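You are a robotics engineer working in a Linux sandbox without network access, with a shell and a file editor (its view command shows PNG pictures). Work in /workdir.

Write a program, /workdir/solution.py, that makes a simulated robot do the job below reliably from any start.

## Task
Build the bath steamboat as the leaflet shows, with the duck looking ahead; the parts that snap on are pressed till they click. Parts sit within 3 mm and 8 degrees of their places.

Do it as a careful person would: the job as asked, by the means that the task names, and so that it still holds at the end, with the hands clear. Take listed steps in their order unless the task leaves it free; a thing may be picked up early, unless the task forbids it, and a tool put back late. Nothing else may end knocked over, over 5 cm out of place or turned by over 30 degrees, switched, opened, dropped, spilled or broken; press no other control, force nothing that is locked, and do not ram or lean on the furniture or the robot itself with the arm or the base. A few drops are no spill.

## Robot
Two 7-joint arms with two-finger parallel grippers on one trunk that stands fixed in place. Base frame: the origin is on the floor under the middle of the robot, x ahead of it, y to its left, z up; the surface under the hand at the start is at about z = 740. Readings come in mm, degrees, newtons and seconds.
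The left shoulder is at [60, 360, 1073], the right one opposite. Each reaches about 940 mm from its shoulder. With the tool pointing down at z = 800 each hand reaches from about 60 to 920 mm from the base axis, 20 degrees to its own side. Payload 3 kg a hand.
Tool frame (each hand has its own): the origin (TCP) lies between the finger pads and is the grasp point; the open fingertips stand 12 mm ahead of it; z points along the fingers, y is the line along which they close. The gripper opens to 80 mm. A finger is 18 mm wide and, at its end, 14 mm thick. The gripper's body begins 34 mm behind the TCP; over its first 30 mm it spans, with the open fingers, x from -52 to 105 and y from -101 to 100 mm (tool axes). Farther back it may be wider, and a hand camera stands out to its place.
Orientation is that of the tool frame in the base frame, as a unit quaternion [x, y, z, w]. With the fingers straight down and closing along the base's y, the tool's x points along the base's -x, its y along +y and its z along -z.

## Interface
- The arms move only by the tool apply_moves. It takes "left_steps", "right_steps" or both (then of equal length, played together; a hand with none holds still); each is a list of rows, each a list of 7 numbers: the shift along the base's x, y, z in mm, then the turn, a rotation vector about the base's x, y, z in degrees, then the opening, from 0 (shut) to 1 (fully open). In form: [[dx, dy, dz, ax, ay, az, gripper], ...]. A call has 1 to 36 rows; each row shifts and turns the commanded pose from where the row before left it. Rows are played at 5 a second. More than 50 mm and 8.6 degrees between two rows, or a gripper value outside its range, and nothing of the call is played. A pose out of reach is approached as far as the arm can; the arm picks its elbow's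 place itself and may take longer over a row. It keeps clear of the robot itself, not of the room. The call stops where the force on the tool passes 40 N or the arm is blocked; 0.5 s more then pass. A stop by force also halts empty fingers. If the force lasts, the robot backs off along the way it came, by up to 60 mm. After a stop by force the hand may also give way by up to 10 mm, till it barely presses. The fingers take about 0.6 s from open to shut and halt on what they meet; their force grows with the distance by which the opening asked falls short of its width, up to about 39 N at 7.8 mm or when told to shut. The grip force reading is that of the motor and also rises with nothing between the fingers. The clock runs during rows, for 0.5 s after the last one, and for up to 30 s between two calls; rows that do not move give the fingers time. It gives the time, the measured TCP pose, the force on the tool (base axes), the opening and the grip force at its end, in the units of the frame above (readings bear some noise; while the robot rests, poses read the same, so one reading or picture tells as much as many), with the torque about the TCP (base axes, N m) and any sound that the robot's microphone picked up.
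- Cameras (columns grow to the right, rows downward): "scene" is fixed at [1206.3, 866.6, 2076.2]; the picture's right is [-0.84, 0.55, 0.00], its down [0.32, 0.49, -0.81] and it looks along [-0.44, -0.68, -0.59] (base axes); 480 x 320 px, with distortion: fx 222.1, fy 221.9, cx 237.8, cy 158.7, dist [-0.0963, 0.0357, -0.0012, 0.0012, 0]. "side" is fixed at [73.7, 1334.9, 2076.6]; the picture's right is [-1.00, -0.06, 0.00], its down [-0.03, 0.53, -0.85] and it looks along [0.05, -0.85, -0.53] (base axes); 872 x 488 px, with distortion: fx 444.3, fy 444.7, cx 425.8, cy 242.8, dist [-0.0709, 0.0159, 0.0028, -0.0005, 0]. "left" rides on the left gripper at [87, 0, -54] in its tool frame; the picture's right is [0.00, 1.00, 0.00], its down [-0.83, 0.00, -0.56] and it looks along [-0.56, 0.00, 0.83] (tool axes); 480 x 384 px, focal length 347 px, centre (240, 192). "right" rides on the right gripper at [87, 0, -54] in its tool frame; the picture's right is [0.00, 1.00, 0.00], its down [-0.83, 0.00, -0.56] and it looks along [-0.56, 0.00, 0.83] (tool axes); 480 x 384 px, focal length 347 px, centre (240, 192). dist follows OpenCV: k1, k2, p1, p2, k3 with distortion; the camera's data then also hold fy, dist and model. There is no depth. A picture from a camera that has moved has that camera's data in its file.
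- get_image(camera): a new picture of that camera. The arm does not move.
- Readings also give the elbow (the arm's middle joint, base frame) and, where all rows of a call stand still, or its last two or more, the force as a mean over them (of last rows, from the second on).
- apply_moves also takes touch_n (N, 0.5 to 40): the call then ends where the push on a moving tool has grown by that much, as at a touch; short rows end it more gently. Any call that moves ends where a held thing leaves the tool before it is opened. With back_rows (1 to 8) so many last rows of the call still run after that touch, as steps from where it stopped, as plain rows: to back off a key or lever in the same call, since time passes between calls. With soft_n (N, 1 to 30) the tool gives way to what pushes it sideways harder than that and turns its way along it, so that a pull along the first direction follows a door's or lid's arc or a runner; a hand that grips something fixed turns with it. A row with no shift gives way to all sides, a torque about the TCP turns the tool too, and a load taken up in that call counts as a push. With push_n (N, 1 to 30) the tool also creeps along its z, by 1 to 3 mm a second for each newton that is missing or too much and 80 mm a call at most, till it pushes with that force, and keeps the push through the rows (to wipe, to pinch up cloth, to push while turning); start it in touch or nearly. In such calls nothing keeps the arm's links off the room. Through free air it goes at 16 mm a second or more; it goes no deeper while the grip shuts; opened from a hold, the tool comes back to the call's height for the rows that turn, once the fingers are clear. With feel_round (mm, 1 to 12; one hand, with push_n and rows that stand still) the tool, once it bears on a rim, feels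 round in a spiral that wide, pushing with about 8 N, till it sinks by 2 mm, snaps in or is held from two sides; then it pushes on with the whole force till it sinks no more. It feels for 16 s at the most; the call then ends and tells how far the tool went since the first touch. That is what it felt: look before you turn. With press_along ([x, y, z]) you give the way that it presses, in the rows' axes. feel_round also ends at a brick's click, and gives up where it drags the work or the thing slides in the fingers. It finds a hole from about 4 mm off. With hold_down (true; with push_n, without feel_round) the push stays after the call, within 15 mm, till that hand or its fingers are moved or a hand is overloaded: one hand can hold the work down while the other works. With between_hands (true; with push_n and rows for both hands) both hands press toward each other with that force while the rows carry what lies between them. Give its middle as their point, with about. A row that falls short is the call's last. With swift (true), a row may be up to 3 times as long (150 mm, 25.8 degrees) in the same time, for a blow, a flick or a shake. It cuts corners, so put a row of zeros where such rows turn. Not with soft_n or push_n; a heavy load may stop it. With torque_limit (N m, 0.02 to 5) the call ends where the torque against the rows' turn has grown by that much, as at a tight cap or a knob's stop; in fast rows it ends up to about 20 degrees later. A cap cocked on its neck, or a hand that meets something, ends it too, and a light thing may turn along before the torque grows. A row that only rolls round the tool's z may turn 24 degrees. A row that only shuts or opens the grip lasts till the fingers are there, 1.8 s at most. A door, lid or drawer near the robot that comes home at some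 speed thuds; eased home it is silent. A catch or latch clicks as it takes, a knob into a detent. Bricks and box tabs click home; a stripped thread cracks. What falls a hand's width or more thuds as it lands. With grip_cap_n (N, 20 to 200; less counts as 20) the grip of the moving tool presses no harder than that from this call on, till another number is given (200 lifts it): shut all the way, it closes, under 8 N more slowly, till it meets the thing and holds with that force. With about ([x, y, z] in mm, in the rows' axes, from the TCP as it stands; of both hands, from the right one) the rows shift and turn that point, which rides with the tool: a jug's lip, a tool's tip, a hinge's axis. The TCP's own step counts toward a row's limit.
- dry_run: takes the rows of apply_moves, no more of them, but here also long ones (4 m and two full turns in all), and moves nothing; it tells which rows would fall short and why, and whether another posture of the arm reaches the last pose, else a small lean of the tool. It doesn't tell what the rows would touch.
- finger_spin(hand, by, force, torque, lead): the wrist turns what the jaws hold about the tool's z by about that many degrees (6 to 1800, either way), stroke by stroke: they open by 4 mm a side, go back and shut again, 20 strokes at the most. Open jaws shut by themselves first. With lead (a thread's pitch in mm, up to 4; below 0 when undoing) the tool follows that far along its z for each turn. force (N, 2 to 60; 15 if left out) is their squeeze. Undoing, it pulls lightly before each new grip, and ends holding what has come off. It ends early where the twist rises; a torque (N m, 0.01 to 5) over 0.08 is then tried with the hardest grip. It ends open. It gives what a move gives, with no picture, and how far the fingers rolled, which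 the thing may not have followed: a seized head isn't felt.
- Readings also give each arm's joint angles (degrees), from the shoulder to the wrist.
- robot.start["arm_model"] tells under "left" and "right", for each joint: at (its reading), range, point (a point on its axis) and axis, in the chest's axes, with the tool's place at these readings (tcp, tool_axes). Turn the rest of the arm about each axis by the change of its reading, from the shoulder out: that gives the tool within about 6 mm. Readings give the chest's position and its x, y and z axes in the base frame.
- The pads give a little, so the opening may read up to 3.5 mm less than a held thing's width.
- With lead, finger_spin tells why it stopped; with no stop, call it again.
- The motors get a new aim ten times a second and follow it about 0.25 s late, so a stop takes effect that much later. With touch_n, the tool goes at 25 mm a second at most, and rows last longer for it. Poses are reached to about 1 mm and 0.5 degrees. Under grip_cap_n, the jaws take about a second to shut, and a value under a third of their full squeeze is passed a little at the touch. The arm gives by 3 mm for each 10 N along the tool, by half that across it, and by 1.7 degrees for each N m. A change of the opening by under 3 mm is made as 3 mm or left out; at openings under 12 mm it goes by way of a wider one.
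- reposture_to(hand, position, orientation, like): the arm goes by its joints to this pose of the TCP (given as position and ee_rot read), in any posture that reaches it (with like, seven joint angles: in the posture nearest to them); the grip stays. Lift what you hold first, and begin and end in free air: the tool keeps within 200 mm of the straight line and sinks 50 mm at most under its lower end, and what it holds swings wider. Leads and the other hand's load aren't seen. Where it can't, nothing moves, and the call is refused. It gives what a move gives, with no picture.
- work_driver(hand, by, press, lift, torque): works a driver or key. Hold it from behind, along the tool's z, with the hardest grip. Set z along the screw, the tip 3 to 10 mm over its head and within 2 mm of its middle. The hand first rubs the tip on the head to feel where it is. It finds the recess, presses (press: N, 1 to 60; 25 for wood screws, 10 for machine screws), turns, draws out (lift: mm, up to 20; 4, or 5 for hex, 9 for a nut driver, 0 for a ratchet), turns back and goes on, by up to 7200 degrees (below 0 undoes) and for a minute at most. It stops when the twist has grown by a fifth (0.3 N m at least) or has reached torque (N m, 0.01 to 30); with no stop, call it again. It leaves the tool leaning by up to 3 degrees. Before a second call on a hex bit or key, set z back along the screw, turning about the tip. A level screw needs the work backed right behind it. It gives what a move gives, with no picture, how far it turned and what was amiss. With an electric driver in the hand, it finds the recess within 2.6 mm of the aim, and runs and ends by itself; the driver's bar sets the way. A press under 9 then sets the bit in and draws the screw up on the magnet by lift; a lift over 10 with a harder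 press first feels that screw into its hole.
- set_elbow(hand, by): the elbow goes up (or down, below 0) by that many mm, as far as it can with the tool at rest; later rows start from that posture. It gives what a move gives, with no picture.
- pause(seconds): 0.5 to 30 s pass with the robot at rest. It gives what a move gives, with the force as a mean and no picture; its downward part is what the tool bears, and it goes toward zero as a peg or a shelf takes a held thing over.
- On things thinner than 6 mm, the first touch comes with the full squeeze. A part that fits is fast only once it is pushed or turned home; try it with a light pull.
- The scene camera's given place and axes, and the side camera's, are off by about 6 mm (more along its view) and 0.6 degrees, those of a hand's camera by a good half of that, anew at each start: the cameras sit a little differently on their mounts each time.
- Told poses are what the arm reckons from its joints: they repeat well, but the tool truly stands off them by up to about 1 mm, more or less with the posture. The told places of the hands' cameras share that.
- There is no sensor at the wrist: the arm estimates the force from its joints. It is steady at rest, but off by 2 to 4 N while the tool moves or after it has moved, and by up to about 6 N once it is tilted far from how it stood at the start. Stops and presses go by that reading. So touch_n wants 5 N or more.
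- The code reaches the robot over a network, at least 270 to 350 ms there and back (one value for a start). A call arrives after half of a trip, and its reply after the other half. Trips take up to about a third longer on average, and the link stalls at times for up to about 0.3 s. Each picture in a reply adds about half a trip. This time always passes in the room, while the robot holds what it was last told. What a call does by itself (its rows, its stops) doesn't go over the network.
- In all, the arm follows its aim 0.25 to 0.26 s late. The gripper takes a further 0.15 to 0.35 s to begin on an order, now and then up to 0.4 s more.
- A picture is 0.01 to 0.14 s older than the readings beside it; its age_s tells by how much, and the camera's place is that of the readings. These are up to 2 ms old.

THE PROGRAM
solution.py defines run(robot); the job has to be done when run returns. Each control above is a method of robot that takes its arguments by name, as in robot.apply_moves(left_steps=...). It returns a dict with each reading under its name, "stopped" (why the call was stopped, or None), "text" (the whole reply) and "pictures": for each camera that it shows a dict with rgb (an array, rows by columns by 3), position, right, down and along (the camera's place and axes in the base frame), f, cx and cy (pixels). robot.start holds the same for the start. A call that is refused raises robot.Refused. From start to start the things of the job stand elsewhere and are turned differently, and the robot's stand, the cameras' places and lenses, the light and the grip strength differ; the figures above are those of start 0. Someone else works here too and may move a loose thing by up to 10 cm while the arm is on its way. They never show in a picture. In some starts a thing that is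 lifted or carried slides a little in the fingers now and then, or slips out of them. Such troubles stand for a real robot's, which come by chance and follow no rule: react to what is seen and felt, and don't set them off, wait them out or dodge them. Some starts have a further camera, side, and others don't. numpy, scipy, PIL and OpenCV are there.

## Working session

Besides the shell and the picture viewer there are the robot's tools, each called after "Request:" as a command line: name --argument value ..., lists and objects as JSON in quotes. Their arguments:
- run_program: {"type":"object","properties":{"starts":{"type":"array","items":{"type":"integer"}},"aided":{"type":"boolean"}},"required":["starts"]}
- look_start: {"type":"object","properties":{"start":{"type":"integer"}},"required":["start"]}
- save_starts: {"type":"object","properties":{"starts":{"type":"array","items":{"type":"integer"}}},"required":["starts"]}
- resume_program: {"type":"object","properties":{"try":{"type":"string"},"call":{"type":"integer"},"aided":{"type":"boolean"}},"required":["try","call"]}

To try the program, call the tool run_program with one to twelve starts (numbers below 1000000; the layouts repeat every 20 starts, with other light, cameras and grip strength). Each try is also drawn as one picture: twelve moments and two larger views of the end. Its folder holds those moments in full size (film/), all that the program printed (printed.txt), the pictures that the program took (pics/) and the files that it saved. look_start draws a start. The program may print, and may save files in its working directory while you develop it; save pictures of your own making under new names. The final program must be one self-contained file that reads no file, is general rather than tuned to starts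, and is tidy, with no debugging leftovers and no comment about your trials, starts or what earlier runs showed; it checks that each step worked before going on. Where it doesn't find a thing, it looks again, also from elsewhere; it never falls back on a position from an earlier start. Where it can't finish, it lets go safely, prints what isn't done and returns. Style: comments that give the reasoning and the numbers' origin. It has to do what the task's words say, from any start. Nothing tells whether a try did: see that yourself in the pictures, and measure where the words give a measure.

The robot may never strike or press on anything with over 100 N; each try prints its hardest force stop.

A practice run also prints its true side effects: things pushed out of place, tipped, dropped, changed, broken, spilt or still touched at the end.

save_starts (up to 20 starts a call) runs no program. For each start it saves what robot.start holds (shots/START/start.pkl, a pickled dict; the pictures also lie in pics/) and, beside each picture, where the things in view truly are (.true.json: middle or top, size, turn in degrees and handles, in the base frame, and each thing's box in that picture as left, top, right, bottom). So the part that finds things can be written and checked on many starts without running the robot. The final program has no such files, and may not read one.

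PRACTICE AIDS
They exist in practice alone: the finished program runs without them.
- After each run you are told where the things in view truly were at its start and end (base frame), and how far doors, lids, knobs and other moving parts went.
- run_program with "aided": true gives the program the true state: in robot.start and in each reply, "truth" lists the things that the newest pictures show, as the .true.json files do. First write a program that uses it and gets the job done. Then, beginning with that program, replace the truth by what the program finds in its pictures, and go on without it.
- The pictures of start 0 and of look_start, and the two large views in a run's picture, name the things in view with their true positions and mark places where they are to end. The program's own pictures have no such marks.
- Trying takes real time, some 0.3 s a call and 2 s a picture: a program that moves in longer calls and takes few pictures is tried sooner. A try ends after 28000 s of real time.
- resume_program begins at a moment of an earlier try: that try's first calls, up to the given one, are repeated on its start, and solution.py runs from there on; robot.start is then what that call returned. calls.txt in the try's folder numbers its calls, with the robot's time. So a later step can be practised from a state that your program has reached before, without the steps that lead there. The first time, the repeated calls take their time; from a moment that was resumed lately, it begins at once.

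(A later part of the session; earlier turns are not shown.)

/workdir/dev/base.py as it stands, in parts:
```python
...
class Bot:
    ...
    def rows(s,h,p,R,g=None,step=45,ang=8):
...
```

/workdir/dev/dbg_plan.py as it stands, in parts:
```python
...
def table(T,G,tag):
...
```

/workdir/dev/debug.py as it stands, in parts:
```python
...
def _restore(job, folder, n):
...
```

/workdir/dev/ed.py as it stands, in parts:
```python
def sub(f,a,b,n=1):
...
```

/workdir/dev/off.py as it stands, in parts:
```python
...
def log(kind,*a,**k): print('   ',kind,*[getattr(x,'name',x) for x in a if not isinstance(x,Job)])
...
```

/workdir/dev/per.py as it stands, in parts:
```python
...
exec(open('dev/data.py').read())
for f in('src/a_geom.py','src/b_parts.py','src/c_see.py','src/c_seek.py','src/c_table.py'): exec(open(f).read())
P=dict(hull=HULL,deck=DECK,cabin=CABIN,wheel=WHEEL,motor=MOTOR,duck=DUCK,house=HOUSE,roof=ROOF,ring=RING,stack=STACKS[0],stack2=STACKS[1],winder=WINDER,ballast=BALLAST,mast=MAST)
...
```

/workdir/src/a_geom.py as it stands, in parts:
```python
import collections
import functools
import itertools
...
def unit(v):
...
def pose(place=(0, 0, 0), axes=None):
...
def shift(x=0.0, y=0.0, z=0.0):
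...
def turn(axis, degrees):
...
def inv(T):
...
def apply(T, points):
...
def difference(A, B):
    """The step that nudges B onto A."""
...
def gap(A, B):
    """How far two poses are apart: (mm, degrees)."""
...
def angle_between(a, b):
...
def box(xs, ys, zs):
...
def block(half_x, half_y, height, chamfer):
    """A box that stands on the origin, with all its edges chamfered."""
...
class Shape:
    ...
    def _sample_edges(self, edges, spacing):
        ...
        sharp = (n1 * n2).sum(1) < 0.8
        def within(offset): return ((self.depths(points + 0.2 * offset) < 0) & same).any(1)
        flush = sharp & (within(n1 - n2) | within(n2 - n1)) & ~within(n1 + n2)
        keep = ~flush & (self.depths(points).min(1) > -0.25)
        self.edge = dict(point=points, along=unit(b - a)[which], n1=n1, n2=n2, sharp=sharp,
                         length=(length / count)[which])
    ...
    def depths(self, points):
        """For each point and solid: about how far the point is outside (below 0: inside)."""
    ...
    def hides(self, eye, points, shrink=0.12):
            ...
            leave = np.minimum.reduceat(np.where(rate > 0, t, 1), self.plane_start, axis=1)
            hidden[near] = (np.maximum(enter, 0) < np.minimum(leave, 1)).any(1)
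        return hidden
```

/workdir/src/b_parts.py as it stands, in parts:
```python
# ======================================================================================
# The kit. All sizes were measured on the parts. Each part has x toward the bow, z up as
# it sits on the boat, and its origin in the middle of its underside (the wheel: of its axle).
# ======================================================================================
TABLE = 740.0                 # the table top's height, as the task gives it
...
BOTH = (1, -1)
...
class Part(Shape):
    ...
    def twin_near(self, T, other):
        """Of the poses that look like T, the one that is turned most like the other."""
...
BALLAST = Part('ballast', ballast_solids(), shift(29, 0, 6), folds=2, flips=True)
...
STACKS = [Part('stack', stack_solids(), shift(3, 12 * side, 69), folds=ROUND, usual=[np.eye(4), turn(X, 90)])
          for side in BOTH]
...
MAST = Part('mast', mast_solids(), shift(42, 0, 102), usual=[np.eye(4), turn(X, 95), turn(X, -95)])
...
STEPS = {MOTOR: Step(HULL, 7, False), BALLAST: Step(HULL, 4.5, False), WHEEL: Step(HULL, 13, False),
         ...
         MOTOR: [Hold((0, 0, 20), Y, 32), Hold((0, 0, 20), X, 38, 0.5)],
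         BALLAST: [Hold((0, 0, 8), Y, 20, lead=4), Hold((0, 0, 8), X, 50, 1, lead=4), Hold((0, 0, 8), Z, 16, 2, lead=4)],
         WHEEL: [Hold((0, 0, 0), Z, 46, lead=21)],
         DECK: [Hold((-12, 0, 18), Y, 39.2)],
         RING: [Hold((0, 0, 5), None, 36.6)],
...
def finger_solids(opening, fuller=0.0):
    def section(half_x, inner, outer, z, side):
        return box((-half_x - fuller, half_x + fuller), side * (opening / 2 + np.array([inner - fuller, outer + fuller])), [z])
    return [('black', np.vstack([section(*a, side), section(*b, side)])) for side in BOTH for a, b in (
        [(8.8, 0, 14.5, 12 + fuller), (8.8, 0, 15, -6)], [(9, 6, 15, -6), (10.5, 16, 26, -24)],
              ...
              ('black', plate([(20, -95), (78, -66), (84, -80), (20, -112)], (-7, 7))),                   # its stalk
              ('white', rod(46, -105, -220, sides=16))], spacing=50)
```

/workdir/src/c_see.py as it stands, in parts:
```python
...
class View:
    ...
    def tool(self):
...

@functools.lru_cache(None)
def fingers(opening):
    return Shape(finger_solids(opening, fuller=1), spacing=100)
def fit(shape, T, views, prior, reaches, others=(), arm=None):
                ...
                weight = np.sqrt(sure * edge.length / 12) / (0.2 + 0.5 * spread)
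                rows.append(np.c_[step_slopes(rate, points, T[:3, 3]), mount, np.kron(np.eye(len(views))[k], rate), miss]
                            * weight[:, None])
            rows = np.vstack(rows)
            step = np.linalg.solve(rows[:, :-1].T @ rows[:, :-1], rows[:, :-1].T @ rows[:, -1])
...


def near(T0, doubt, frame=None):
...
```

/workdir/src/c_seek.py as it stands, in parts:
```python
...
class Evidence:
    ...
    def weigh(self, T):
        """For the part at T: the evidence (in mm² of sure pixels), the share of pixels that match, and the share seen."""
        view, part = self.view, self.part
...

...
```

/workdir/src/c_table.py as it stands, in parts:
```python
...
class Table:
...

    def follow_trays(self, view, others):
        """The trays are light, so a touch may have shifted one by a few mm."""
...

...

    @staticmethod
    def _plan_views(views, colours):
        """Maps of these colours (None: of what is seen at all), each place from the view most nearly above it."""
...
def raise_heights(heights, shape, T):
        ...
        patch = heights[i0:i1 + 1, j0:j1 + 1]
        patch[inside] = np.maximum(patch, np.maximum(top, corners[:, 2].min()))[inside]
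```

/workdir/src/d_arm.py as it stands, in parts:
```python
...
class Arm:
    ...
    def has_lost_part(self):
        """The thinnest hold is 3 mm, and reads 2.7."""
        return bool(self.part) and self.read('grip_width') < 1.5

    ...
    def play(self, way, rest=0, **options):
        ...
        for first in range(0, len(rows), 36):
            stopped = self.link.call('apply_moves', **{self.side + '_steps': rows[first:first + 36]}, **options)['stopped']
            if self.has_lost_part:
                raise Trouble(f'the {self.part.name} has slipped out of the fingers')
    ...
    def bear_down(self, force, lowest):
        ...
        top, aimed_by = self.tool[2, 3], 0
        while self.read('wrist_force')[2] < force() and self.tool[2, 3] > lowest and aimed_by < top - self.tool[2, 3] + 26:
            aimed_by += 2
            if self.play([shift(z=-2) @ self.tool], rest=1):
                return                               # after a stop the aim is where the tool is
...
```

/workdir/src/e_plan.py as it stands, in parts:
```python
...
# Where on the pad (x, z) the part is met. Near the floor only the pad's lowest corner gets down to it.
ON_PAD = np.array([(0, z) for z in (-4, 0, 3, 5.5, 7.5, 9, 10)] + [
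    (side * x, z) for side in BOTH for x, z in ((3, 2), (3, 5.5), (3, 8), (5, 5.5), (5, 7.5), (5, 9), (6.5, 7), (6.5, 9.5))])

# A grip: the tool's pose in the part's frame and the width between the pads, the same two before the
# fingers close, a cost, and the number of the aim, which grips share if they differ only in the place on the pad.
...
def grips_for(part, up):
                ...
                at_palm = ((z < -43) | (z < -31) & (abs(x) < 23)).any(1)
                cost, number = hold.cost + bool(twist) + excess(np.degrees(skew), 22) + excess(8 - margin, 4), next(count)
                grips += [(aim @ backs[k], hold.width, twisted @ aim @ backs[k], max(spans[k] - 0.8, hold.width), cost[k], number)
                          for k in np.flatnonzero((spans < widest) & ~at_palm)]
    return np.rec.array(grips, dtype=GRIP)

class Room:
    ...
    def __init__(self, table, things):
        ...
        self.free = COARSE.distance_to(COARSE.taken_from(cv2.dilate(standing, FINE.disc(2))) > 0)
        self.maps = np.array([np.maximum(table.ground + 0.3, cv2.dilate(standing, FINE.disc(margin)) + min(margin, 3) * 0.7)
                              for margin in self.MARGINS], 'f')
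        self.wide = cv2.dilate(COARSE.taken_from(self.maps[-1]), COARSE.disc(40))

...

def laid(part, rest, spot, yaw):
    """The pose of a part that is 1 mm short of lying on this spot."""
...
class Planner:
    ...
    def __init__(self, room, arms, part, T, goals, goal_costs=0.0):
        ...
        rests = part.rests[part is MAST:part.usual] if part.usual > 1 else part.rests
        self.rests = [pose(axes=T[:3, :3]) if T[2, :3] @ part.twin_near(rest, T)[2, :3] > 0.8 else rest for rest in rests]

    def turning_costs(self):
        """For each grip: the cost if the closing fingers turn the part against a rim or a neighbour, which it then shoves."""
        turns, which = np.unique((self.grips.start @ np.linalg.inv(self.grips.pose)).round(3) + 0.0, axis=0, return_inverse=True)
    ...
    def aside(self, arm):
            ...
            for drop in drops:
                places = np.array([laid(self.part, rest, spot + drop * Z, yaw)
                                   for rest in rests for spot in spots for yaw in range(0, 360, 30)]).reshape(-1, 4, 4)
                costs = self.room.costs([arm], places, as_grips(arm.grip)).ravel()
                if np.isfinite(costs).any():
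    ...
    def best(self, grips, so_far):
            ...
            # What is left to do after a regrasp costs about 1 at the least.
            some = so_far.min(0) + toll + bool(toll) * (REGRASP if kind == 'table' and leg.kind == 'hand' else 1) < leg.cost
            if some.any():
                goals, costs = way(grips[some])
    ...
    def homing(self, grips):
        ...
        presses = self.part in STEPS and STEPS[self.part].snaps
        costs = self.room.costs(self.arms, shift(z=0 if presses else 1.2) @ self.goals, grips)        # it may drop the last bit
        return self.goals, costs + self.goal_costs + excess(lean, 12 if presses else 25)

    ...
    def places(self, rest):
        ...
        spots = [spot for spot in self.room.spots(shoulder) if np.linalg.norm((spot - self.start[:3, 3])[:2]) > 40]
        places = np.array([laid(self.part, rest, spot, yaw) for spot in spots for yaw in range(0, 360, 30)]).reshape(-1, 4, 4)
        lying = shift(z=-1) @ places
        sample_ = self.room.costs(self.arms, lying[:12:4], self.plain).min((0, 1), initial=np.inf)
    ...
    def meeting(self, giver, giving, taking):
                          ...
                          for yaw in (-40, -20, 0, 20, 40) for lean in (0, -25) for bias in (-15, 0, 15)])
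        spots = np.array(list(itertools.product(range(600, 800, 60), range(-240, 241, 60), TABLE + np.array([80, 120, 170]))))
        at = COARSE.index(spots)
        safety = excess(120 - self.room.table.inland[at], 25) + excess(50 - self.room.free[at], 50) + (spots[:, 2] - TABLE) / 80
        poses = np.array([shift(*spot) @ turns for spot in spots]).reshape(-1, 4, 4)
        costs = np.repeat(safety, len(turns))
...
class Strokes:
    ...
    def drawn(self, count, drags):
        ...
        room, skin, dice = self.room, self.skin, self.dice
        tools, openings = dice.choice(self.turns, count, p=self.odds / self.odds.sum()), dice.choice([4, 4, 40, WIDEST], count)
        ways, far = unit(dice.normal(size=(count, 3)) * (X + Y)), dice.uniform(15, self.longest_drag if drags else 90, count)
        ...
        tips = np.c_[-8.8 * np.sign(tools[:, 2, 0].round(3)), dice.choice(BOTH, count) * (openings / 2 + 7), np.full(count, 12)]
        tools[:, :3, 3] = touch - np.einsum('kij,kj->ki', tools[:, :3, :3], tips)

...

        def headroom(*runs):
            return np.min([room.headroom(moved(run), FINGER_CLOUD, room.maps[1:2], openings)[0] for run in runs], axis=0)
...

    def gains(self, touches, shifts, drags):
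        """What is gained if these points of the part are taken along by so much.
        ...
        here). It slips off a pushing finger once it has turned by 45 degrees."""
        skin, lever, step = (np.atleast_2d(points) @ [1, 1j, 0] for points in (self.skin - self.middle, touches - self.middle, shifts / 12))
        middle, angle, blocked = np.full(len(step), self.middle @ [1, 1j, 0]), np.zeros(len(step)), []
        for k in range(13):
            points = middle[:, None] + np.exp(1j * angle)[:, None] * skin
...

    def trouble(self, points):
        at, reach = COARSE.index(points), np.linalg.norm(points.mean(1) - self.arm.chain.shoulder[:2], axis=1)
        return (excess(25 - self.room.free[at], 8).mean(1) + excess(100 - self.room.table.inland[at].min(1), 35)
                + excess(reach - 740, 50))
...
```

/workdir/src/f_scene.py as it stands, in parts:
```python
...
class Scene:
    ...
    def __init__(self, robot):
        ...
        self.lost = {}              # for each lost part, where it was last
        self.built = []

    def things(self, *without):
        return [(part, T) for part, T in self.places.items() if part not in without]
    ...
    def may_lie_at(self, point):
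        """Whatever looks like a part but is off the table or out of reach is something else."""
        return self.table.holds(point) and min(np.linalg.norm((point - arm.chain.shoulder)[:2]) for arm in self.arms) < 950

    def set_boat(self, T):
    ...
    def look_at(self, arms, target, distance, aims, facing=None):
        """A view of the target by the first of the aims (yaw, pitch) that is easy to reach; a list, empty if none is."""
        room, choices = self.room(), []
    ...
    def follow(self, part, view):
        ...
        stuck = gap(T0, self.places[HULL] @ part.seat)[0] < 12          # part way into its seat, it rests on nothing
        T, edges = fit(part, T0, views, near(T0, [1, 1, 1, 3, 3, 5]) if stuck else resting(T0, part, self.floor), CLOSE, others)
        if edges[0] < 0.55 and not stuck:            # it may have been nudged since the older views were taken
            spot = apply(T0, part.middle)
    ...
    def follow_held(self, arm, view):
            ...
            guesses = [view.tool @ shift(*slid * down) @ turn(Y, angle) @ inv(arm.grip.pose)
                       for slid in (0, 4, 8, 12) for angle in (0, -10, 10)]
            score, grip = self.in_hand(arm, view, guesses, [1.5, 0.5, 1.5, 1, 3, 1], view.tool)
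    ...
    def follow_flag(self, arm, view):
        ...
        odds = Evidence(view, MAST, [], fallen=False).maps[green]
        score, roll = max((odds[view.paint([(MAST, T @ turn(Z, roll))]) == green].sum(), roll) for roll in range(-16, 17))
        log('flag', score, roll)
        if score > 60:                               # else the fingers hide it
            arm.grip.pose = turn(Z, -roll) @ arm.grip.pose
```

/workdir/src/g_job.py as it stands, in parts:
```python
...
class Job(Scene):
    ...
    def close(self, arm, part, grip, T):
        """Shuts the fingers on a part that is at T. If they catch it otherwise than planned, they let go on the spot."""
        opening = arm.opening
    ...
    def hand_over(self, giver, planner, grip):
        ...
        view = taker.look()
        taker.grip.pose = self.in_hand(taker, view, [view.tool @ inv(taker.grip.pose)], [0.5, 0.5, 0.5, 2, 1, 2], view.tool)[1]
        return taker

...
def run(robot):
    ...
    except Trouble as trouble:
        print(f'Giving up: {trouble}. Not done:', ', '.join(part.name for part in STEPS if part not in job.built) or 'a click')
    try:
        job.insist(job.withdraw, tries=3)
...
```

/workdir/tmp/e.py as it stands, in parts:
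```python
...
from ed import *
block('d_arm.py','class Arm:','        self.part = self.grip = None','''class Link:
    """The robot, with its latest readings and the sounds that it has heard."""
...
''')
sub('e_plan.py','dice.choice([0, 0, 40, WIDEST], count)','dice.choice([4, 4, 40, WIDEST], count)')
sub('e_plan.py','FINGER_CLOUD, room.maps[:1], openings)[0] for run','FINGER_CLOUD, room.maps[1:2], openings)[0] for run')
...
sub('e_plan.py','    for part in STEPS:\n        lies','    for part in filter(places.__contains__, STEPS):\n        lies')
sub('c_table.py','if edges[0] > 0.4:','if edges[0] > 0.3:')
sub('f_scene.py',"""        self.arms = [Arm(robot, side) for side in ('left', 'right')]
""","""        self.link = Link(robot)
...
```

```bash
cd /workdir && cat > tmp/tidy1.py <<'EOF'
import sys; sys.path.insert(0,'/workdir/dev')
from ed import *
sub('a_geom.py','import collections\nimport functools','''"""Builds the bath steamboat from the parts on the two trays, in the order of the leaflet.

Seeing. Each part is modelled as a few convex solids. The hand cameras survey the table; colours tell where a
part may be, and its model's edges are then fitted to those in the pictures, which gives its pose to about 1 mm.
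The same fit sets each camera true on its mount, and follows the parts on the table, in the fingers and on the boat.

Planning. Grips are ranked by the room round the fingers and by the arms' reach. A part that lies so that no one grip
serves to take it and to put it on is handed from arm to arm, or laid down and taken anew. One that can't be taken
where it lies is first stroked into the open.

Building. The hull is brought into easy reach of both arms. Each part is lined up over its seat by sight, lowered
by touch and, if it snaps on, pressed till it clicks. After any mishap the hands are freed, whatever is missing
is looked for, and the step is tried again.

Units are mm, degrees and newtons; poses are in the robot's base frame unless said otherwise.
"""
import collections
import functools''')
sub('a_geom.py','''hidden[near] = (np.maximum(enter, 0) < np.minimum(leave, 1)).any(1)
        return hidden
''','''hidden[near] = (np.maximum(enter, 0) < np.minimum(leave, 1)).any(1)
        return hidden


''')
sub('a_geom.py','''        def within(offset): return ((self.depths(points + 0.2 * offset) < 0) & same).any(1)
''','''
        def within(offset):
            return ((self.depths(points + 0.2 * offset) < 0) & same).any(1)
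''')
sub('b_parts.py','''# The kit. All sizes were measured on the parts. Each part has x toward the bow, z up as
# it sits on the boat, and its origin in the middle of its underside (the wheel: of its axle).''',
'''# The kit. All sizes are those of the parts in the hand cameras' close-ups. Each part has x toward the
# bow, z up as it sits on the boat, and its origin in the middle of its underside (the wheel: of its axle).''')
sub('b_parts.py','''         BALLAST: [Hold((0, 0, 8), Y, 20, lead=4), Hold((0, 0, 8), X, 50, 1, lead=4), Hold((0, 0, 8), Z, 16, 2, lead=4)],
''','''         BALLAST: [Hold((0, 0, 8), Y, 20, lead=4), Hold((0, 0, 8), X, 50, 1, lead=4),
                   Hold((0, 0, 8), Z, 16, 2, lead=4)],
''')
sub('b_parts.py','''        return box((-half_x - fuller, half_x + fuller), side * (opening / 2 + np.array([inner - fuller, outer + fuller])), [z])
''','''        ys = side * (opening / 2 + np.array([inner - fuller, outer + fuller]))
        return box((-half_x - fuller, half_x + fuller), ys, [z])
''')
sub('b_parts.py','''sides=16))], spacing=50)
''','''sides=16))], spacing=50)


''')
sub('c_see.py','''                rows.append(np.c_[step_slopes(rate, points, T[:3, 3]), mount, np.kron(np.eye(len(views))[k], rate), miss]
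                            * weight[:, None])
''','''                slip = np.kron(np.eye(len(views))[k], rate)
                rows.append(np.c_[step_slopes(rate, points, T[:3, 3]), mount, slip, miss] * weight[:, None])
''')
sub('c_seek.py','''"""For the part at T: the evidence (in mm² of sure pixels), the share of pixels that match, and the share seen."""''',
'''"""For the part at T: the evidence (square mm of sure pixels), the share that matches, and the share seen."""''')
block('c_table.py','    def follow_trays(','    @staticmethod\n    def _plan_views','''    def _fit_tray(self, k, view, others, doubt=1, turned=0.5, reaches=(6, 4, 2.5, 1.5)):
        """The pose of a tray that may have slid and turned by about so much, and the share of its edges seen."""
        rim, T = self.trays[k]
        T, edges = fit(rim, T, [view], near(T, [doubt, doubt, 0.05, 0.02, 0.02, turned]), reaches, others)
        return T, edges[0]

    def follow_trays(self, view, others):
        """The trays are light, so a touch may have shifted one by a few mm."""
        for k, (rim, T) in enumerate(self.trays):
            found, edges = self._fit_tray(k, view, others)
            log('tray', k, difference(found, T), edges * 100)
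            if edges > 0.3:
                self.trays[k] = rim, found
        self._map_trays()

    def recover_tray(self, view, others, spot):
        """A part that is pushed or dragged at this spot may have taken a tray along by some cm."""
        for k, (rim, T) in enumerate(self.trays):
            if (abs(apply(inv(T), spot)) < rim.corners.max(0) + 40)[:2].all():
                stays = self._fit_tray(k, view, others)[1]
                found, edges = self._fit_tray(k, view, others, 15, 8, (40, 30, 20, 12, 6, 4, 2.5, 1.5))
                if edges > max(stays + 0.18, 0.42):
                    log('SHOVED', k, difference(found, T), stays * 100, edges * 100)
                    self.trays[k], self.strayed = (rim, found), self.strayed + gap(found, T)[0]
                    self._map_trays()

''')
sub('c_table.py','''corners[:, 2].min()))[inside]
''','''corners[:, 2].min()))[inside]


''')
sub('d_arm.py','''            stopped = self.link.call('apply_moves', **{self.side + '_steps': rows[first:first + 36]}, **options)['stopped']
''','''            options[f'{self.side}_steps'] = rows[first:first + 36]
            stopped = self.link.call('apply_moves', **options)['stopped']
''')
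sub('d_arm.py','''        while self.read('wrist_force')[2] < force() and self.tool[2, 3] > lowest and aimed_by < top - self.tool[2, 3] + 26:
            aimed_by += 2
''','''        while self.read('wrist_force')[2] < force() and self.tool[2, 3] > lowest:
            if aimed_by >= top - self.tool[2, 3] + 26:          # that is near 50 N, whatever the reading says
                break
            aimed_by += 2
''')
sub('d_arm.py','''"""The thinnest hold is 3 mm, and reads 2.7."""''','''"""The thinnest hold, the hull's bulkhead, keeps the fingers 3 mm apart."""''')
sub('e_plan.py','''ON_PAD = np.array([(0, z) for z in (-4, 0, 3, 5.5, 7.5, 9, 10)] + [
    (side * x, z) for side in BOTH for x, z in ((3, 2), (3, 5.5), (3, 8), (5, 5.5), (5, 7.5), (5, 9), (6.5, 7), (6.5, 9.5))])
''','''ON_PAD = np.array([(0, z) for z in (-4, 0, 3, 5.5, 7.5, 9, 10)]
                  + [(side * x, z) for side in BOTH
                     for x, zs in ((3, (2, 5.5, 8)), (5, (5.5, 7.5, 9)), (6.5, (7, 9.5))) for z in zs])
''')
sub('e_plan.py','''                cost, number = hold.cost + bool(twist) + excess(np.degrees(skew), 22) + excess(8 - margin, 4), next(count)
                grips += [(aim @ backs[k], hold.width, twisted @ aim @ backs[k], max(spans[k] - 0.8, hold.width), cost[k], number)
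                          for k in np.flatnonzero((spans < widest) & ~at_palm)]
''','''                costs = hold.cost + bool(twist) + excess(np.degrees(skew), 22) + excess(8 - margin, 4)
                number = next(count)
                for k in np.flatnonzero((spans < widest) & ~at_palm):
                    grip, span = aim @ backs[k], max(spans[k] - 0.8, hold.width)
                    grips.append((grip, hold.width, twisted @ grip, span, costs[k], number))
''')
sub('e_plan.py','''        self.maps = np.array([np.maximum(table.ground + 0.3, cv2.dilate(standing, FINE.disc(margin)) + min(margin, 3) * 0.7)
                              for margin in self.MARGINS], 'f')
''','''        grown = [cv2.dilate(standing, FINE.disc(margin)) + min(margin, 3) * 0.7 for margin in self.MARGINS]
        self.maps = np.maximum(table.ground + 0.3, grown).astype('f')
''')
sub('e_plan.py','''        self.rests = [pose(axes=T[:3, :3]) if T[2, :3] @ part.twin_near(rest, T)[2, :3] > 0.8 else rest for rest in rests]
''','''        self.rests = [pose(axes=T[:3, :3]) if T[2, :3] @ part.twin_near(rest, T)[2, :3] > 0.8 else rest
                      for rest in rests]
''')
block('e_plan.py','''        """For each grip: the cost if the closing fingers turn''','''        swing = ''','''        """For each grip: the cost if the closing fingers turn the part against a rim or a neighbour, and shove that."""
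        turns = self.grips.start @ np.linalg.inv(self.grips.pose)
        turns, which = np.unique(turns.round(3) + 0.0, axis=0, return_inverse=True)
        poses = self.start @ np.array([np.eye(4), *turns])
        above = self.room.headroom(poses, self.part.skin(3), [self.room.heights])[0]
''')
sub('e_plan.py','''            some = so_far.min(0) + toll + bool(toll) * (REGRASP if kind == 'table' and leg.kind == 'hand' else 1) < leg.cost
''','''            onward = 0 if kind == 'home' else REGRASP if kind == 'table' and leg.kind == 'hand' else 1
            some = so_far.min(0) + toll + onward < leg.cost
''')
sub('e_plan.py','''        costs = self.room.costs(self.arms, shift(z=0 if presses else 1.2) @ self.goals, grips)        # it may drop the last bit
''','''        # A part that only lies in its seat may drop the last millimetre.
        costs = self.room.costs(self.arms, shift(z=0 if presses else 1.2) @ self.goals, grips)
''')
sub('e_plan.py','''        places = np.array([laid(self.part, rest, spot, yaw) for spot in spots for yaw in range(0, 360, 30)]).reshape(-1, 4, 4)
''','''        places = laid(self.part, [rest], spots)
''')
sub('e_plan.py','''                places = np.array([laid(self.part, rest, spot + drop * Z, yaw)
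                                   for rest in rests for spot in spots for yaw in range(0, 360, 30)]).reshape(-1, 4, 4)
''','''                places = shift(z=drop) @ laid(self.part, rests, spots)
''')
block('e_plan.py','def laid(part, rest, spot, yaw):','@functools.lru_cache(None)\ndef swept','''def laid(part, rests, spots):
    """The poses of a part that is 1 mm short of lying on these spots, with these sides up, at twelve headings."""
    poses = []
    for rest, spot, yaw in itertools.product(rests, spots, range(0, 360, 30)):
        T = turn(Z, yaw) @ rest @ shift(*-part.middle)
        poses.append(shift(*spot) @ shift(z=1 - apply(T, part.corners)[:, 2].min()) @ T)
    return np.reshape(poses, (-1, 4, 4))


''')
sub('e_plan.py','''        spots = np.array(list(itertools.product(range(600, 800, 60), range(-240, 241, 60), TABLE + np.array([80, 120, 170]))))
''','''        spots = box(range(600, 800, 60), range(-240, 241, 60), (80, 120, 170)) + TABLE * Z
''')
sub('e_plan.py','''        safety = excess(120 - self.room.table.inland[at], 25) + excess(50 - self.room.free[at], 50) + (spots[:, 2] - TABLE) / 80
''','''        safety = (excess(120 - self.room.table.inland[at], 25) + excess(50 - self.room.free[at], 50)
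                  + (spots[:, 2] - TABLE) / 80)
''')
block('e_plan.py','''        tools, openings = dice.choice(self.turns''','''        tools[:, :3, 3] = touch''','''        tools = dice.choice(self.turns, count, p=self.odds / self.odds.sum())
        openings = dice.choice([4, 4, 40, WIDEST], count)
        ways = unit(dice.normal(size=(count, 3)) * (X + Y))
        far, sideways = dice.uniform(15, self.longest_drag if drags else 90, count), np.cross(Z, ways)
        # The middle of one fingertip's lowest edge is put on the part.
        touch = dice.choice(self.ridges if drags else skin, count)
        if not drags:
            touch += dice.normal(size=(count, 3)) * (5, 5, 0)
        tips = np.c_[-8.8 * np.sign(tools[:, 2, 0].round(3)), dice.choice(BOTH, count) * (openings / 2 + 7),
                     np.full(count, 12)]
''')
block('e_plan.py','''        def headroom(*runs):''','''    def gains(self''','''        def headroom(*runs, over=room.maps[1]):
            return np.min([room.headroom(moved(run), FINGER_CLOUD, [over], openings)[0] for run in runs], axis=0)

        if drags:
            first = np.zeros(count)
            good = (headroom(*np.linspace(0, far, 4)) > 1) & (headroom(first, over=self.tops) > -1)
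        else:
            # A push begins just behind the part, and keeps as low as it can all the way.
            tools[:, 2, 3] -= headroom(0 * far) + 5
            tools = moved(free_runs(tools, openings, ways, skin, 2 if np.ptp(skin[:, 2]) < 25 else 12).min(1) - 2)
            tools[:, 2, 3] -= headroom(*np.linspace(0, far + 25, 9)) - 0.7
            runs = free_runs(tools, openings, ways, skin, -1.5)
            first, touch = runs.min(1), skin[runs.argmin(1)]
            good = (first > 2) & (first < 20)
            # A push on both sides of the part's middle acts in line with it.
            aside = np.ma.array(sideways @ (skin - self.middle).T, mask=~(runs < first[:, None] + 1.5))
            lever = np.ma.clip(np.zeros(count), aside.min(1), aside.max(1)).filled(0)
            touch += sideways * (lever - (sideways * (touch - self.middle)).sum(1))[:, None]
        gains = np.zeros(count)
        gains[good] = np.min([self.gains((touch + off * sideways)[good], (ways * far[:, None])[good], drags)
                              for off in (-2.5, 2.5)], axis=0)
        good = gains > 0.2
        ends = tools[good], moved(first + far)[good]
        costs = excess(angle_between(tools[:, :3, 2], -Z), 70) + first / 20 + far / 100 - gains * (0.4 if drags else 1)
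        costs = costs[good] + np.max([room.palm_costs(end) + room.arm_costs(self.arm, end) / 4 for end in ends], axis=0)
        return [Stroke(*stroke, drags) for stroke in zip(costs, openings[good], *ends) if np.isfinite(stroke[0])]

''')
sub('e_plan.py','''        skin, lever, step = (np.atleast_2d(points) @ [1, 1j, 0] for points in (self.skin - self.middle, touches - self.middle, shifts / 12))
        middle, angle, blocked = np.full(len(step), self.middle @ [1, 1j, 0]), np.zeros(len(step)), []
''','''        flat = np.array([1, 1j, 0])
        skin, lever, step = (self.skin - self.middle) @ flat, (touches - self.middle) @ flat, shifts @ flat / 12
        middle, angle, blocked = np.full(len(step), self.middle @ flat), np.zeros(len(step)), []
''')
sub('e_plan.py','''    def trouble(self, points):
''','''    def trouble(self, points):
        """The cost of lying at these points: near other things, near the table's edge, or far from the arm."""
''')
sub('f_scene.py','''        return self.table.holds(point) and min(np.linalg.norm((point - arm.chain.shoulder)[:2]) for arm in self.arms) < 950
''','''        reach = min(np.linalg.norm((point - arm.chain.shoulder)[:2]) for arm in self.arms)
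        return self.table.holds(point) and reach < 950
''')
sub('f_scene.py','''"""A view of the target by the first of the aims (yaw, pitch) that is easy to reach; a list, empty if none is."""''',
'''"""A list with a view of the target by the first of the aims (yaw, pitch) that is in easy reach, if any is."""''')
sub('f_scene.py','''        T, edges = fit(part, T0, views, near(T0, [1, 1, 1, 3, 3, 5]) if stuck else resting(T0, part, self.floor), CLOSE, others)
''','''        prior = near(T0, [1, 1, 1, 3, 3, 5]) if stuck else resting(T0, part, self.floor)
        T, edges = fit(part, T0, views, prior, CLOSE, others)
''')
sub('f_scene.py','''        score, roll = max((odds[view.paint([(MAST, T @ turn(Z, roll))]) == green].sum(), roll) for roll in range(-16, 17))
''','''        score, roll = max((odds[view.paint([(MAST, T @ turn(Z, roll))]) == green].sum(), roll)
                          for roll in range(-16, 17))
''')
sub('f_scene.py','if score > 60:  ','if score > 30:  ')
sub('f_scene.py','for slid in (0, 4, 8, 12) for','for slid in range(0, 21, 4) for')
sub('f_scene.py','''        self.built = []
''','''        self.built = []
        self.boat_heights = None    # a map of the boat, made when it is needed
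''')
sub('g_job.py','''"""Shuts the fingers on a part that is at T. If they catch it otherwise than planned, they let go on the spot."""''',
'''"""Shuts the fingers on a part that is at T. If they catch it otherwise than planned, they let go at once."""''')
sub('g_job.py','''        taker.grip.pose = self.in_hand(taker, view, [view.tool @ inv(taker.grip.pose)], [0.5, 0.5, 0.5, 2, 1, 2], view.tool)[1]
''','''        T = view.tool @ inv(taker.grip.pose)
        taker.grip.pose = self.in_hand(taker, view, [T], [0.5, 0.5, 0.5, 2, 1, 2], view.tool)[1]
''')
sub('g_job.py','''        print(f'Giving up: {trouble}. Not done:', ', '.join(part.name for part in STEPS if part not in job.built) or 'a click')
''','''        left = [part.name for part in STEPS if part not in job.built]
        print(f'Giving up: {trouble}. Not done:', ', '.join(left) or 'pressing home a part that has sprung off')
''')
EOF
python tmp/tidy1.py && grep -n '.\{121,\}' src/*.py | grep -v ': *log(' | cut -c1-200; grep -n "laid(" -r dev src | grep -v '\.pyc' | cut -c1-150; ./build.sh dev; head -30 dev/off.py; ls dev
```

```text
src/e_plan.py:184:def laid(part, rests, spots):
src/e_plan.py:266:                places = shift(z=drop) @ laid(self.part, rests, spots)
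src/e_plan.py:316:        places = laid(self.part, [rest], spots)
2448 solution.py
# offline helper: job with a restored state
import types,sys,os,pickle,glob
for f in sorted(glob.glob('src/*.py')): exec(open(f).read())
exec(open('dev/debug.py').read())
_say=print
_st=pickle.load(open('shots/0/start.pkl','rb'))
def job_of(run,n=10**6):
    job=Job(types.SimpleNamespace(start=_st)); _restore(job,run,n); return job
def log(kind,*a,**k): print('   ',kind,*[getattr(x,'name',x) for x in a if not isinstance(x,Job)])
def pick_cost(job,room,part,T):
    G=grips_for(part,T[2,:3]); G.pose,G.width=G.start,G.span
    c=(room.costs(job.arms,T[None],G)[:,0]+G.cost).min(0); return round(c.min(),1),round(G.width[c.argmin()],1)
import json
def views_of(run,job):
    V=[]
    for f in sorted(glob.glob(run+'/pics/*.png')):
        n,side=os.path.basename(f)[:-4].split('_')
        if n=='000' or side not in('left','right'): continue
        d=json.load(open(f[:-4]+'.json')); d['rgb']=cv2.imread(f)[...,::-1].copy()
        v=View(d,job.arms[side=='right'],80); v.n=int(n); V.append(v)
    return V
def eyes(run):
    """open_eyes on the recorded pictures"""
    job=Job(types.SimpleNamespace(start=_st)); V=views_of(run,job); it=iter(V)
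    job.fly=lambda *a:None
    for a in job.arms: a.look=lambda:next(it)
    job.find_lost=lambda:None
    job.open_eyes(); return job,V
ba.py
base.py
bias.py
crop.py
crops.py
data.py
dbg2.py
dbg_plan.py
debug.py
dimfit.py
e1.py
e10.py
e2.py
e3.py
e4.py
e5.py
e6.py
e7.py
e8.py
e9.py
ed.py
fit1.py
fit2.py
joints.py
lg.py
maps.py
o2.py
off.py
ortho.py
p1.py
per.py
pmodels.py
stats.py
sum.py
t2.py
t3.py
t_eyes.py
t_flag.py
t_plan.py
t_stroke.py
t_survey.py
t_tray.py
t_turn.py
view.py
xarm.py
```

```bash
cd /workdir && cat > dev/t_same.py <<'EOF'
# compares plans of two source folders on a recorded state
import sys,glob,types,pickle,numpy as np
def load(folder):
    ns={'__name__':'m'}
    for f in sorted(glob.glob(folder+'/*.py')): exec(open(f).read(),ns)
    exec(open('dev/debug.py').read(),ns); ns['log']=lambda *a,**k:None
    return ns
st=pickle.load(open('shots/0/start.pkl','rb'))
for folder in (sys.argv[1],'src'):
    m=types.SimpleNamespace(**load(folder))
    job=m.Job(types.SimpleNamespace(start=st)); S=pickle.load(open(sys.argv[2]+'/states.pkl','rb')); m._restore(job,sys.argv[2],sorted(S)[1])
    out=[]
    for part in (m.MOTOR,m.DUCK,m.WINDER,m.STACKS[0],m.MAST):
        p=m.Planner(job.room(part),job.arms,part,job.places[part],job.places[m.HULL]@part.seat@part.twins); leg=p.first_leg()
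        out.append((part.name,leg.kind,round(float(leg.cost),3)))
        if leg.kind=='hand':
            out.append(p.meeting(leg.arm,leg.grip.pose,leg.goal.pose)[:3,3].round(1))
        if leg.arm:
            leg.arm.grip=leg.grip; out.append(p.aside(leg.arm)[:3,3].round(1))
    for part in (m.MAST,m.STACKS[1]):
        s=m.Strokes(job.room(part),job.arms,part,job.places[part]).best(); out.append(s and (round(float(s.cost),3),s.drags))
    print(out)
EOF
python dev/t_same.py bak/v6 runs/027_start8
```

```text
[('motor', 'home', 2.241), array([679.9, 463.9, 741.1]), ('duck', 'hand', 6.868), array([723.9, -74.7, 905.2]), array([ 638.9, -571.6,  756.5]), ('winder', 'hand', 7.905), array([ 720. , -107.6,  840.3]), array([611.8, 473.8, 749.5]), ('stack', 'table', 13.789), array([ 648.2, -530.5,  750.2]), ('mast', 'table', 13.68), array([ 676.3, -536. ,  750.4]), (-4.692, False), (-5.856, False)]
[('motor', 'home', 2.241), array([679.9, 463.9, 741.1]), ('duck', 'hand', 6.868), array([723.9, -74.7, 905.2]), array([ 638.9, -571.6,  756.5]), ('winder', 'hand', 7.905), array([ 720. , -107.6,  840.3]), array([611.8, 473.8, 749.5]), ('stack', 'table', 13.789), array([ 648.2, -530.5,  750.2]), ('mast', 'table', 13.68), array([ 676.3, -536. ,  750.4]), (-4.692, False), (-5.856, False)]
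```

Request:
run_program --starts '[28,29,33,38,47]' --aided true

```text
start 28: the program ran to its end; ended at 1194 s after 549 calls; force stops 0; side effects: none; picture: runs/028_start28/film.png
truly, at the start (base frame, mm): boat hull middle [718.0, -60.0, 760.0], turned -27.0 degrees; ballast bar middle [639.0, 351.0, 752.0], turned 174.0 degrees; clockwork motor middle [710.0, 235.0, 767.0], turned -90.0 degrees; paddle wheel middle [780.0, 324.0, 770.0], turned -90.0 degrees; flag mast middle [849.0, -356.0, 747.0], turned 164.0 degrees; life ring middle [601.0, -310.0, 749.0], turned 158.0 degrees; wing winder middle [725.0, 161.0, 750.0], turned 116.0 degrees; boat deck middle [637.0, 252.0, 759.0], turned -90.0 degrees; boat cabin middle [794.0, 247.0, 764.0], turned -23.0 degrees; smokestack middle [816.0, -220.0, 753.0], turned -92.0 degrees; smokestack middle [843.0, -183.0, 749.0], turned -14.0 degrees; wheelhouse middle [721.0, -302.0, 758.0], turned 6.0 degrees; wheelhouse roof middle [669.0, -439.0, 756.0], turned 136.0 degrees; duck captain middle [753.0, -430.0, 756.0], turned -19.0 degrees; boat fittings tray middle [715.0, 255.0, 746.0], turned -90.0 degrees; boat tray middle [715.0, -335.0, 749.0], turned -90.0 degrees
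truly, at the end (base frame, mm): boat hull middle [625.0, -42.0, 760.0], turned -90.0 degrees; ballast bar middle [625.0, -72.0, 754.0], turned 90.0 degrees; clockwork motor middle [625.0, 1.0, 769.0], turned -90.0 degrees; paddle wheel middle [624.0, 63.0, 770.0], turned -90.0 degrees; flag mast middle [625.0, -74.0, 877.0], turned -91.0 degrees; life ring middle [625.0, -130.0, 784.0], turned 90.0 degrees; wing winder middle [625.0, 1.0, 796.0], turned 90.0 degrees; boat deck middle [625.0, -94.0, 785.0], turned -90.0 degrees; boat cabin middle [625.0, -66.0, 800.0], turned -90.0 degrees; smokestack middle [613.0, -45.0, 831.0], turned 26.0 degrees; smokestack middle [637.0, -45.0, 831.0], turned -22.0 degrees; wheelhouse middle [625.0, -84.0, 823.0], turned 90.0 degrees; wheelhouse roof middle [625.0, -84.0, 843.0], turned -90.0 degrees; duck captain middle [625.0, -132.0, 811.0], turned -92.0 degrees
truly, parts that move: brown carton left bottom flap turns from 90 (shut) to 0 (open) degrees: 0 at the start, 0 to 0 on the way, 0 at the end
Mishap: the mast is held awkwardly.
The boat is built.

start 29: the program ran to its end; ended at 1415 s after 535 calls; force stops 0; side effects: none; picture: runs/028_start29/film.png
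truly, at the start (base frame, mm): boat hull middle [712.0, -83.0, 760.0], turned -158.0 degrees; ballast bar middle [709.0, 274.0, 752.0], turned -88.0 degrees; clockwork motor middle [711.0, 190.0, 767.0], turned -88.0 degrees; paddle wheel middle [778.0, 281.0, 770.0], turned -88.0 degrees; flag mast middle [815.0, -475.0, 749.0], turned -12.0 degrees; life ring middle [657.0, -328.0, 749.0], turned 12.0 degrees; wing winder middle [713.0, 125.0, 758.0], turned -88.0 degrees; boat deck middle [638.0, 204.0, 759.0], turned -88.0 degrees; boat cabin middle [785.0, 185.0, 764.0], turned 106.0 degrees; smokestack middle [823.0, -306.0, 753.0], turned -130.0 degrees; smokestack middle [873.0, -278.0, 749.0], turned 77.0 degrees; wheelhouse middle [740.0, -338.0, 758.0], turned -2.0 degrees; wheelhouse roof middle [685.0, -419.0, 756.0], turned 172.0 degrees; duck captain middle [752.0, -393.0, 756.0], turned 103.0 degrees; boat fittings tray middle [716.0, 210.0, 746.0], turned -88.0 degrees; boat tray middle [715.0, -385.0, 749.0], turned -90.0 degrees
truly, at the end (base frame, mm): boat hull middle [623.0, -85.0, 760.0], turned -91.0 degrees; ballast bar middle [622.0, -114.0, 754.0], turned 89.0 degrees; clockwork motor middle [624.0, -41.0, 769.0], turned -91.0 degrees; paddle wheel middle [626.0, 21.0, 770.0], turned -91.0 degrees; flag mast middle [814.0, -471.0, 749.0], turned -13.0 degrees; life ring middle [622.0, -172.0, 784.0], turned -91.0 degrees; wing winder middle [624.0, -41.0, 796.0], turned -92.0 degrees; boat deck middle [622.0, -137.0, 785.0], turned -91.0 degrees; boat cabin middle [622.0, -109.0, 800.0], turned -91.0 degrees; smokestack middle [611.0, -88.0, 831.0], turned -79.0 degrees; smokestack middle [635.0, -88.0, 831.0], turned 21.0 degrees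; wheelhouse middle [723.0, -133.0, 754.0], turned 84.0 degrees; wheelhouse roof middle [685.0, -414.0, 756.0], turned 171.0 degrees; duck captain middle [621.0, -174.0, 811.0], turned -93.0 degrees; boat tray middle [716.0, -380.0, 749.0], turned -91.0 degrees
truly, parts that move: brown carton left bottom flap turns from 90 (shut) to 0 (open) degrees: 0 at the start, 0 to 0 on the way, 0 at the end
Mishap: stopped in row 11 (left hand): the held thing left the tool; the commanded pose is now the measured one.
Mishap: the stack has slipped out of the fingers.
Mishap: the wheelhouse has slipped out of the fingers.
Mishap: no way is seen to take the wheelhouse.
Mishap: no way is seen to take the wheelhouse.
Mishap: no way is seen to take the wheelhouse.
Mishap: no way is seen to take the wheelhouse.
Mishap: no way is seen to take the wheelhouse.
Mishap: no way is seen to take the wheelhouse.
Mishap: no way is seen to take the wheelhouse.
Giving up: 8 tries have failed. Not done: wheelhouse, roof, mast

start 33: the program ran to its end; ended at 1354 s after 615 calls; force stops 0; side effects: none; picture: runs/028_start33/film.png
truly, at the start (base frame, mm): boat hull middle [736.0, 6.0, 760.0], turned 155.0 degrees; ballast bar middle [868.0, 328.0, 748.0], turned -101.0 degrees; clockwork motor middle [712.0, 280.0, 767.0], turned -87.0 degrees; paddle wheel middle [778.0, 372.0, 770.0], turned -87.0 degrees; flag mast middle [855.0, -318.0, 749.0], turned 16.0 degrees; life ring middle [557.0, -213.0, 745.0], turned -135.0 degrees; wing winder middle [716.0, 215.0, 758.0], turned -87.0 degrees; boat deck middle [639.0, 293.0, 759.0], turned -87.0 degrees; boat cabin middle [789.0, 278.0, 764.0], turned 9.0 degrees; smokestack middle [822.0, -171.0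, 753.0], turned 83.0 degrees; smokestack middle [880.0, -228.0, 749.0], turned 172.0 degrees; wheelhouse middle [788.0, -306.0, 758.0], turned 56.0 degrees; wheelhouse roof middle [648.0, -396.0, 756.0], turned -77.0 degrees; duck captain middle [633.0, -303.0, 756.0], turned 70.0 degrees; boat tray middle [715.0, -285.0, 749.0], turned -90.0 degrees; boat fittings tray middle [716.0, 300.0, 746.0], turned -87.0 degrees
truly, at the end (base frame, mm): boat hull middle [625.0, -1.0, 760.0], turned -91.0 degrees; ballast bar middle [625.0, -30.0, 754.0], turned 89.0 degrees; clockwork motor middle [627.0, 43.0, 769.0], turned -91.0 degrees; paddle wheel middle [628.0, 105.0, 770.0], turned 89.0 degrees; flag mast middle [624.0, -32.0, 877.0], turned -92.0 degrees; life ring middle [623.0, -88.0, 784.0], turned -1.0 degrees; wing winder middle [627.0, 43.0, 796.0], turned -91.0 degrees; boat deck middle [624.0, -53.0, 785.0], turned -91.0 degrees; boat cabin middle [624.0, -25.0, 800.0], turned -91.0 degrees; smokestack middle [613.0, -4.0, 831.0], turned -53.0 degrees; smokestack middle [637.0, -5.0, 831.0], turned 0.0 degrees; wheelhouse middle [624.0, -43.0, 823.0], turned 88.0 degrees; wheelhouse roof middle [624.0, -43.0, 843.0], turned 89.0 degrees; duck captain middle [623.0, -91.0, 811.0], turned -90.0 degrees
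Mishap: the deck has slipped out of the fingers.
Mishap: the stack has slipped out of the fingers.
The boat is built.

start 38: the program ran to its end; ended at 1400 s after 628 calls; force stops 0; side effects: none; picture: runs/028_start38/film.png
truly, at the start (base frame, mm): boat hull middle [687.0, 17.0, 760.0], turned -60.0 degrees; ballast bar middle [710.0, 370.0, 752.0], turned -90.0 degrees; clockwork motor middle [710.0, 285.0, 767.0], turned -90.0 degrees; paddle wheel middle [780.0, 374.0, 770.0], turned -90.0 degrees; flag mast middle [865.0, -341.0, 745.0], turned -150.0 degrees; life ring middle [666.0, -213.0, 749.0], turned 175.0 degrees; wing winder middle [604.0, 211.0, 750.0], turned 162.0 degrees; boat deck middle [637.0, 302.0, 759.0], turned -90.0 degrees; boat cabin middle [790.0, 250.0, 764.0], turned -90.0 degrees; smokestack middle [827.0, -231.0, 753.0], turned -180.0 degrees; smokestack middle [786.0, -296.0, 753.0], turned 105.0 degrees; wheelhouse middle [727.0, -236.0, 758.0], turned -84.0 degrees; wheelhouse roof middle [698.0, -424.0, 754.0], turned -176.0 degrees; duck captain middle [603.0, -307.0, 756.0], turned -146.0 degrees; boat tray middle [715.0, -277.0, 749.0], turned -93.0 degrees; boat fittings tray middle [715.0, 305.0, 746.0], turned -90.0 degrees
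truly, at the end (base frame, mm): boat hull middle [646.0, 4.0, 760.0], turned -118.0 degrees; ballast bar middle [633.0, -22.0, 754.0], turned 62.0 degrees; clockwork motor middle [667.0, 43.0, 769.0], turned 62.0 degrees; paddle wheel middle [697.0, 97.0, 770.0], turned 62.0 degrees; flag mast middle [632.0, -23.0, 877.0], turned -117.0 degrees; life ring middle [606.0, -73.0, 784.0], turned 62.0 degrees; wing winder middle [667.0, 43.0, 796.0], turned -118.0 degrees; boat deck middle [622.0, -42.0, 785.0], turned -118.0 degrees; boat cabin middle [635.0, -17.0, 800.0], turned -118.0 degrees; smokestack middle [656.0, -4.0, 831.0], turned -51.0 degrees; smokestack middle [634.0, 7.0, 831.0], turned -50.0 degrees; wheelhouse middle [627.0, -33.0, 823.0], turned -119.0 degrees; wheelhouse roof middle [627.0, -33.0, 843.0], turned 63.0 degrees; duck captain middle [605.0, -75.0, 811.0], turned -119.0 degrees
Mishap: the mast does not sit right.
The boat is built.

start 47: the program ran to its end; ended at 1275 s after 612 calls; force stops 0; side effects: none; picture: runs/028_start47/film.png
truly, at the start (base frame, mm): boat hull middle [704.0, 136.0, 760.0], turned 29.0 degrees; ballast bar middle [551.0, 402.0, 748.0], turned 20.0 degrees; clockwork motor middle [708.0, 380.0, 767.0], turned -93.0 degrees; paddle wheel middle [782.0, 466.0, 770.0], turned -93.0 degrees; flag mast middle [918.0, -186.0, 745.0], turned 27.0 degrees; life ring middle [609.0, -124.0, 749.0], turned -161.0 degrees; wing winder middle [750.0, 286.0, 750.0], turned 1.0 degrees; boat deck middle [636.0, 400.0, 759.0], turned -93.0 degrees; boat cabin middle [783.0, 356.0, 764.0], turned -178.0 degrees; smokestack middle [786.0, -183.0, 753.0], turned 42.0 degrees; smokestack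 middle [829.0, -201.0, 753.0], turned 167.0 degrees; wheelhouse middle [702.0, -127.0, 758.0], turned -52.0 degrees; wheelhouse roof middle [596.0, -199.0, 756.0], turned -176.0 degrees; duck captain middle [709.0, -274.0, 756.0], turned 96.0 degrees; boat fittings tray middle [714.0, 400.0, 746.0], turned -93.0 degrees; boat tray middle [715.0, -185.0, 749.0], turned -90.0 degrees
truly, at the end (base frame, mm): boat hull middle [622.0, 100.0, 760.0], turned -90.0 degrees; ballast bar middle [622.0, 71.0, 754.0], turned -90.0 degrees; clockwork motor middle [622.0, 145.0, 769.0], turned 90.0 degrees; paddle wheel middle [622.0, 207.0, 770.0], turned 90.0 degrees; flag mast middle [622.0, 70.0, 877.0], turned -91.0 degrees; life ring middle [622.0, 13.0, 784.0], turned 90.0 degrees; wing winder middle [622.0, 145.0, 796.0], turned 89.0 degrees; boat deck middle [622.0, 48.0, 785.0], turned -90.0 degrees; boat cabin middle [622.0, 76.0, 800.0], turned -91.0 degrees; smokestack middle [634.0, 97.0, 831.0], turned -23.0 degrees; smokestack middle [610.0, 98.0, 831.0], turned -20.0 degrees; wheelhouse middle [622.0, 58.0, 823.0], turned 89.0 degrees; wheelhouse roof middle [622.0, 58.0, 843.0], turned -91.0 degrees; duck captain middle [622.0, 11.0, 811.0], turned -91.0 degrees; boat fittings tray middle [714.0, 400.0, 746.0], turned -93.0 degrees
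The boat is built.
```

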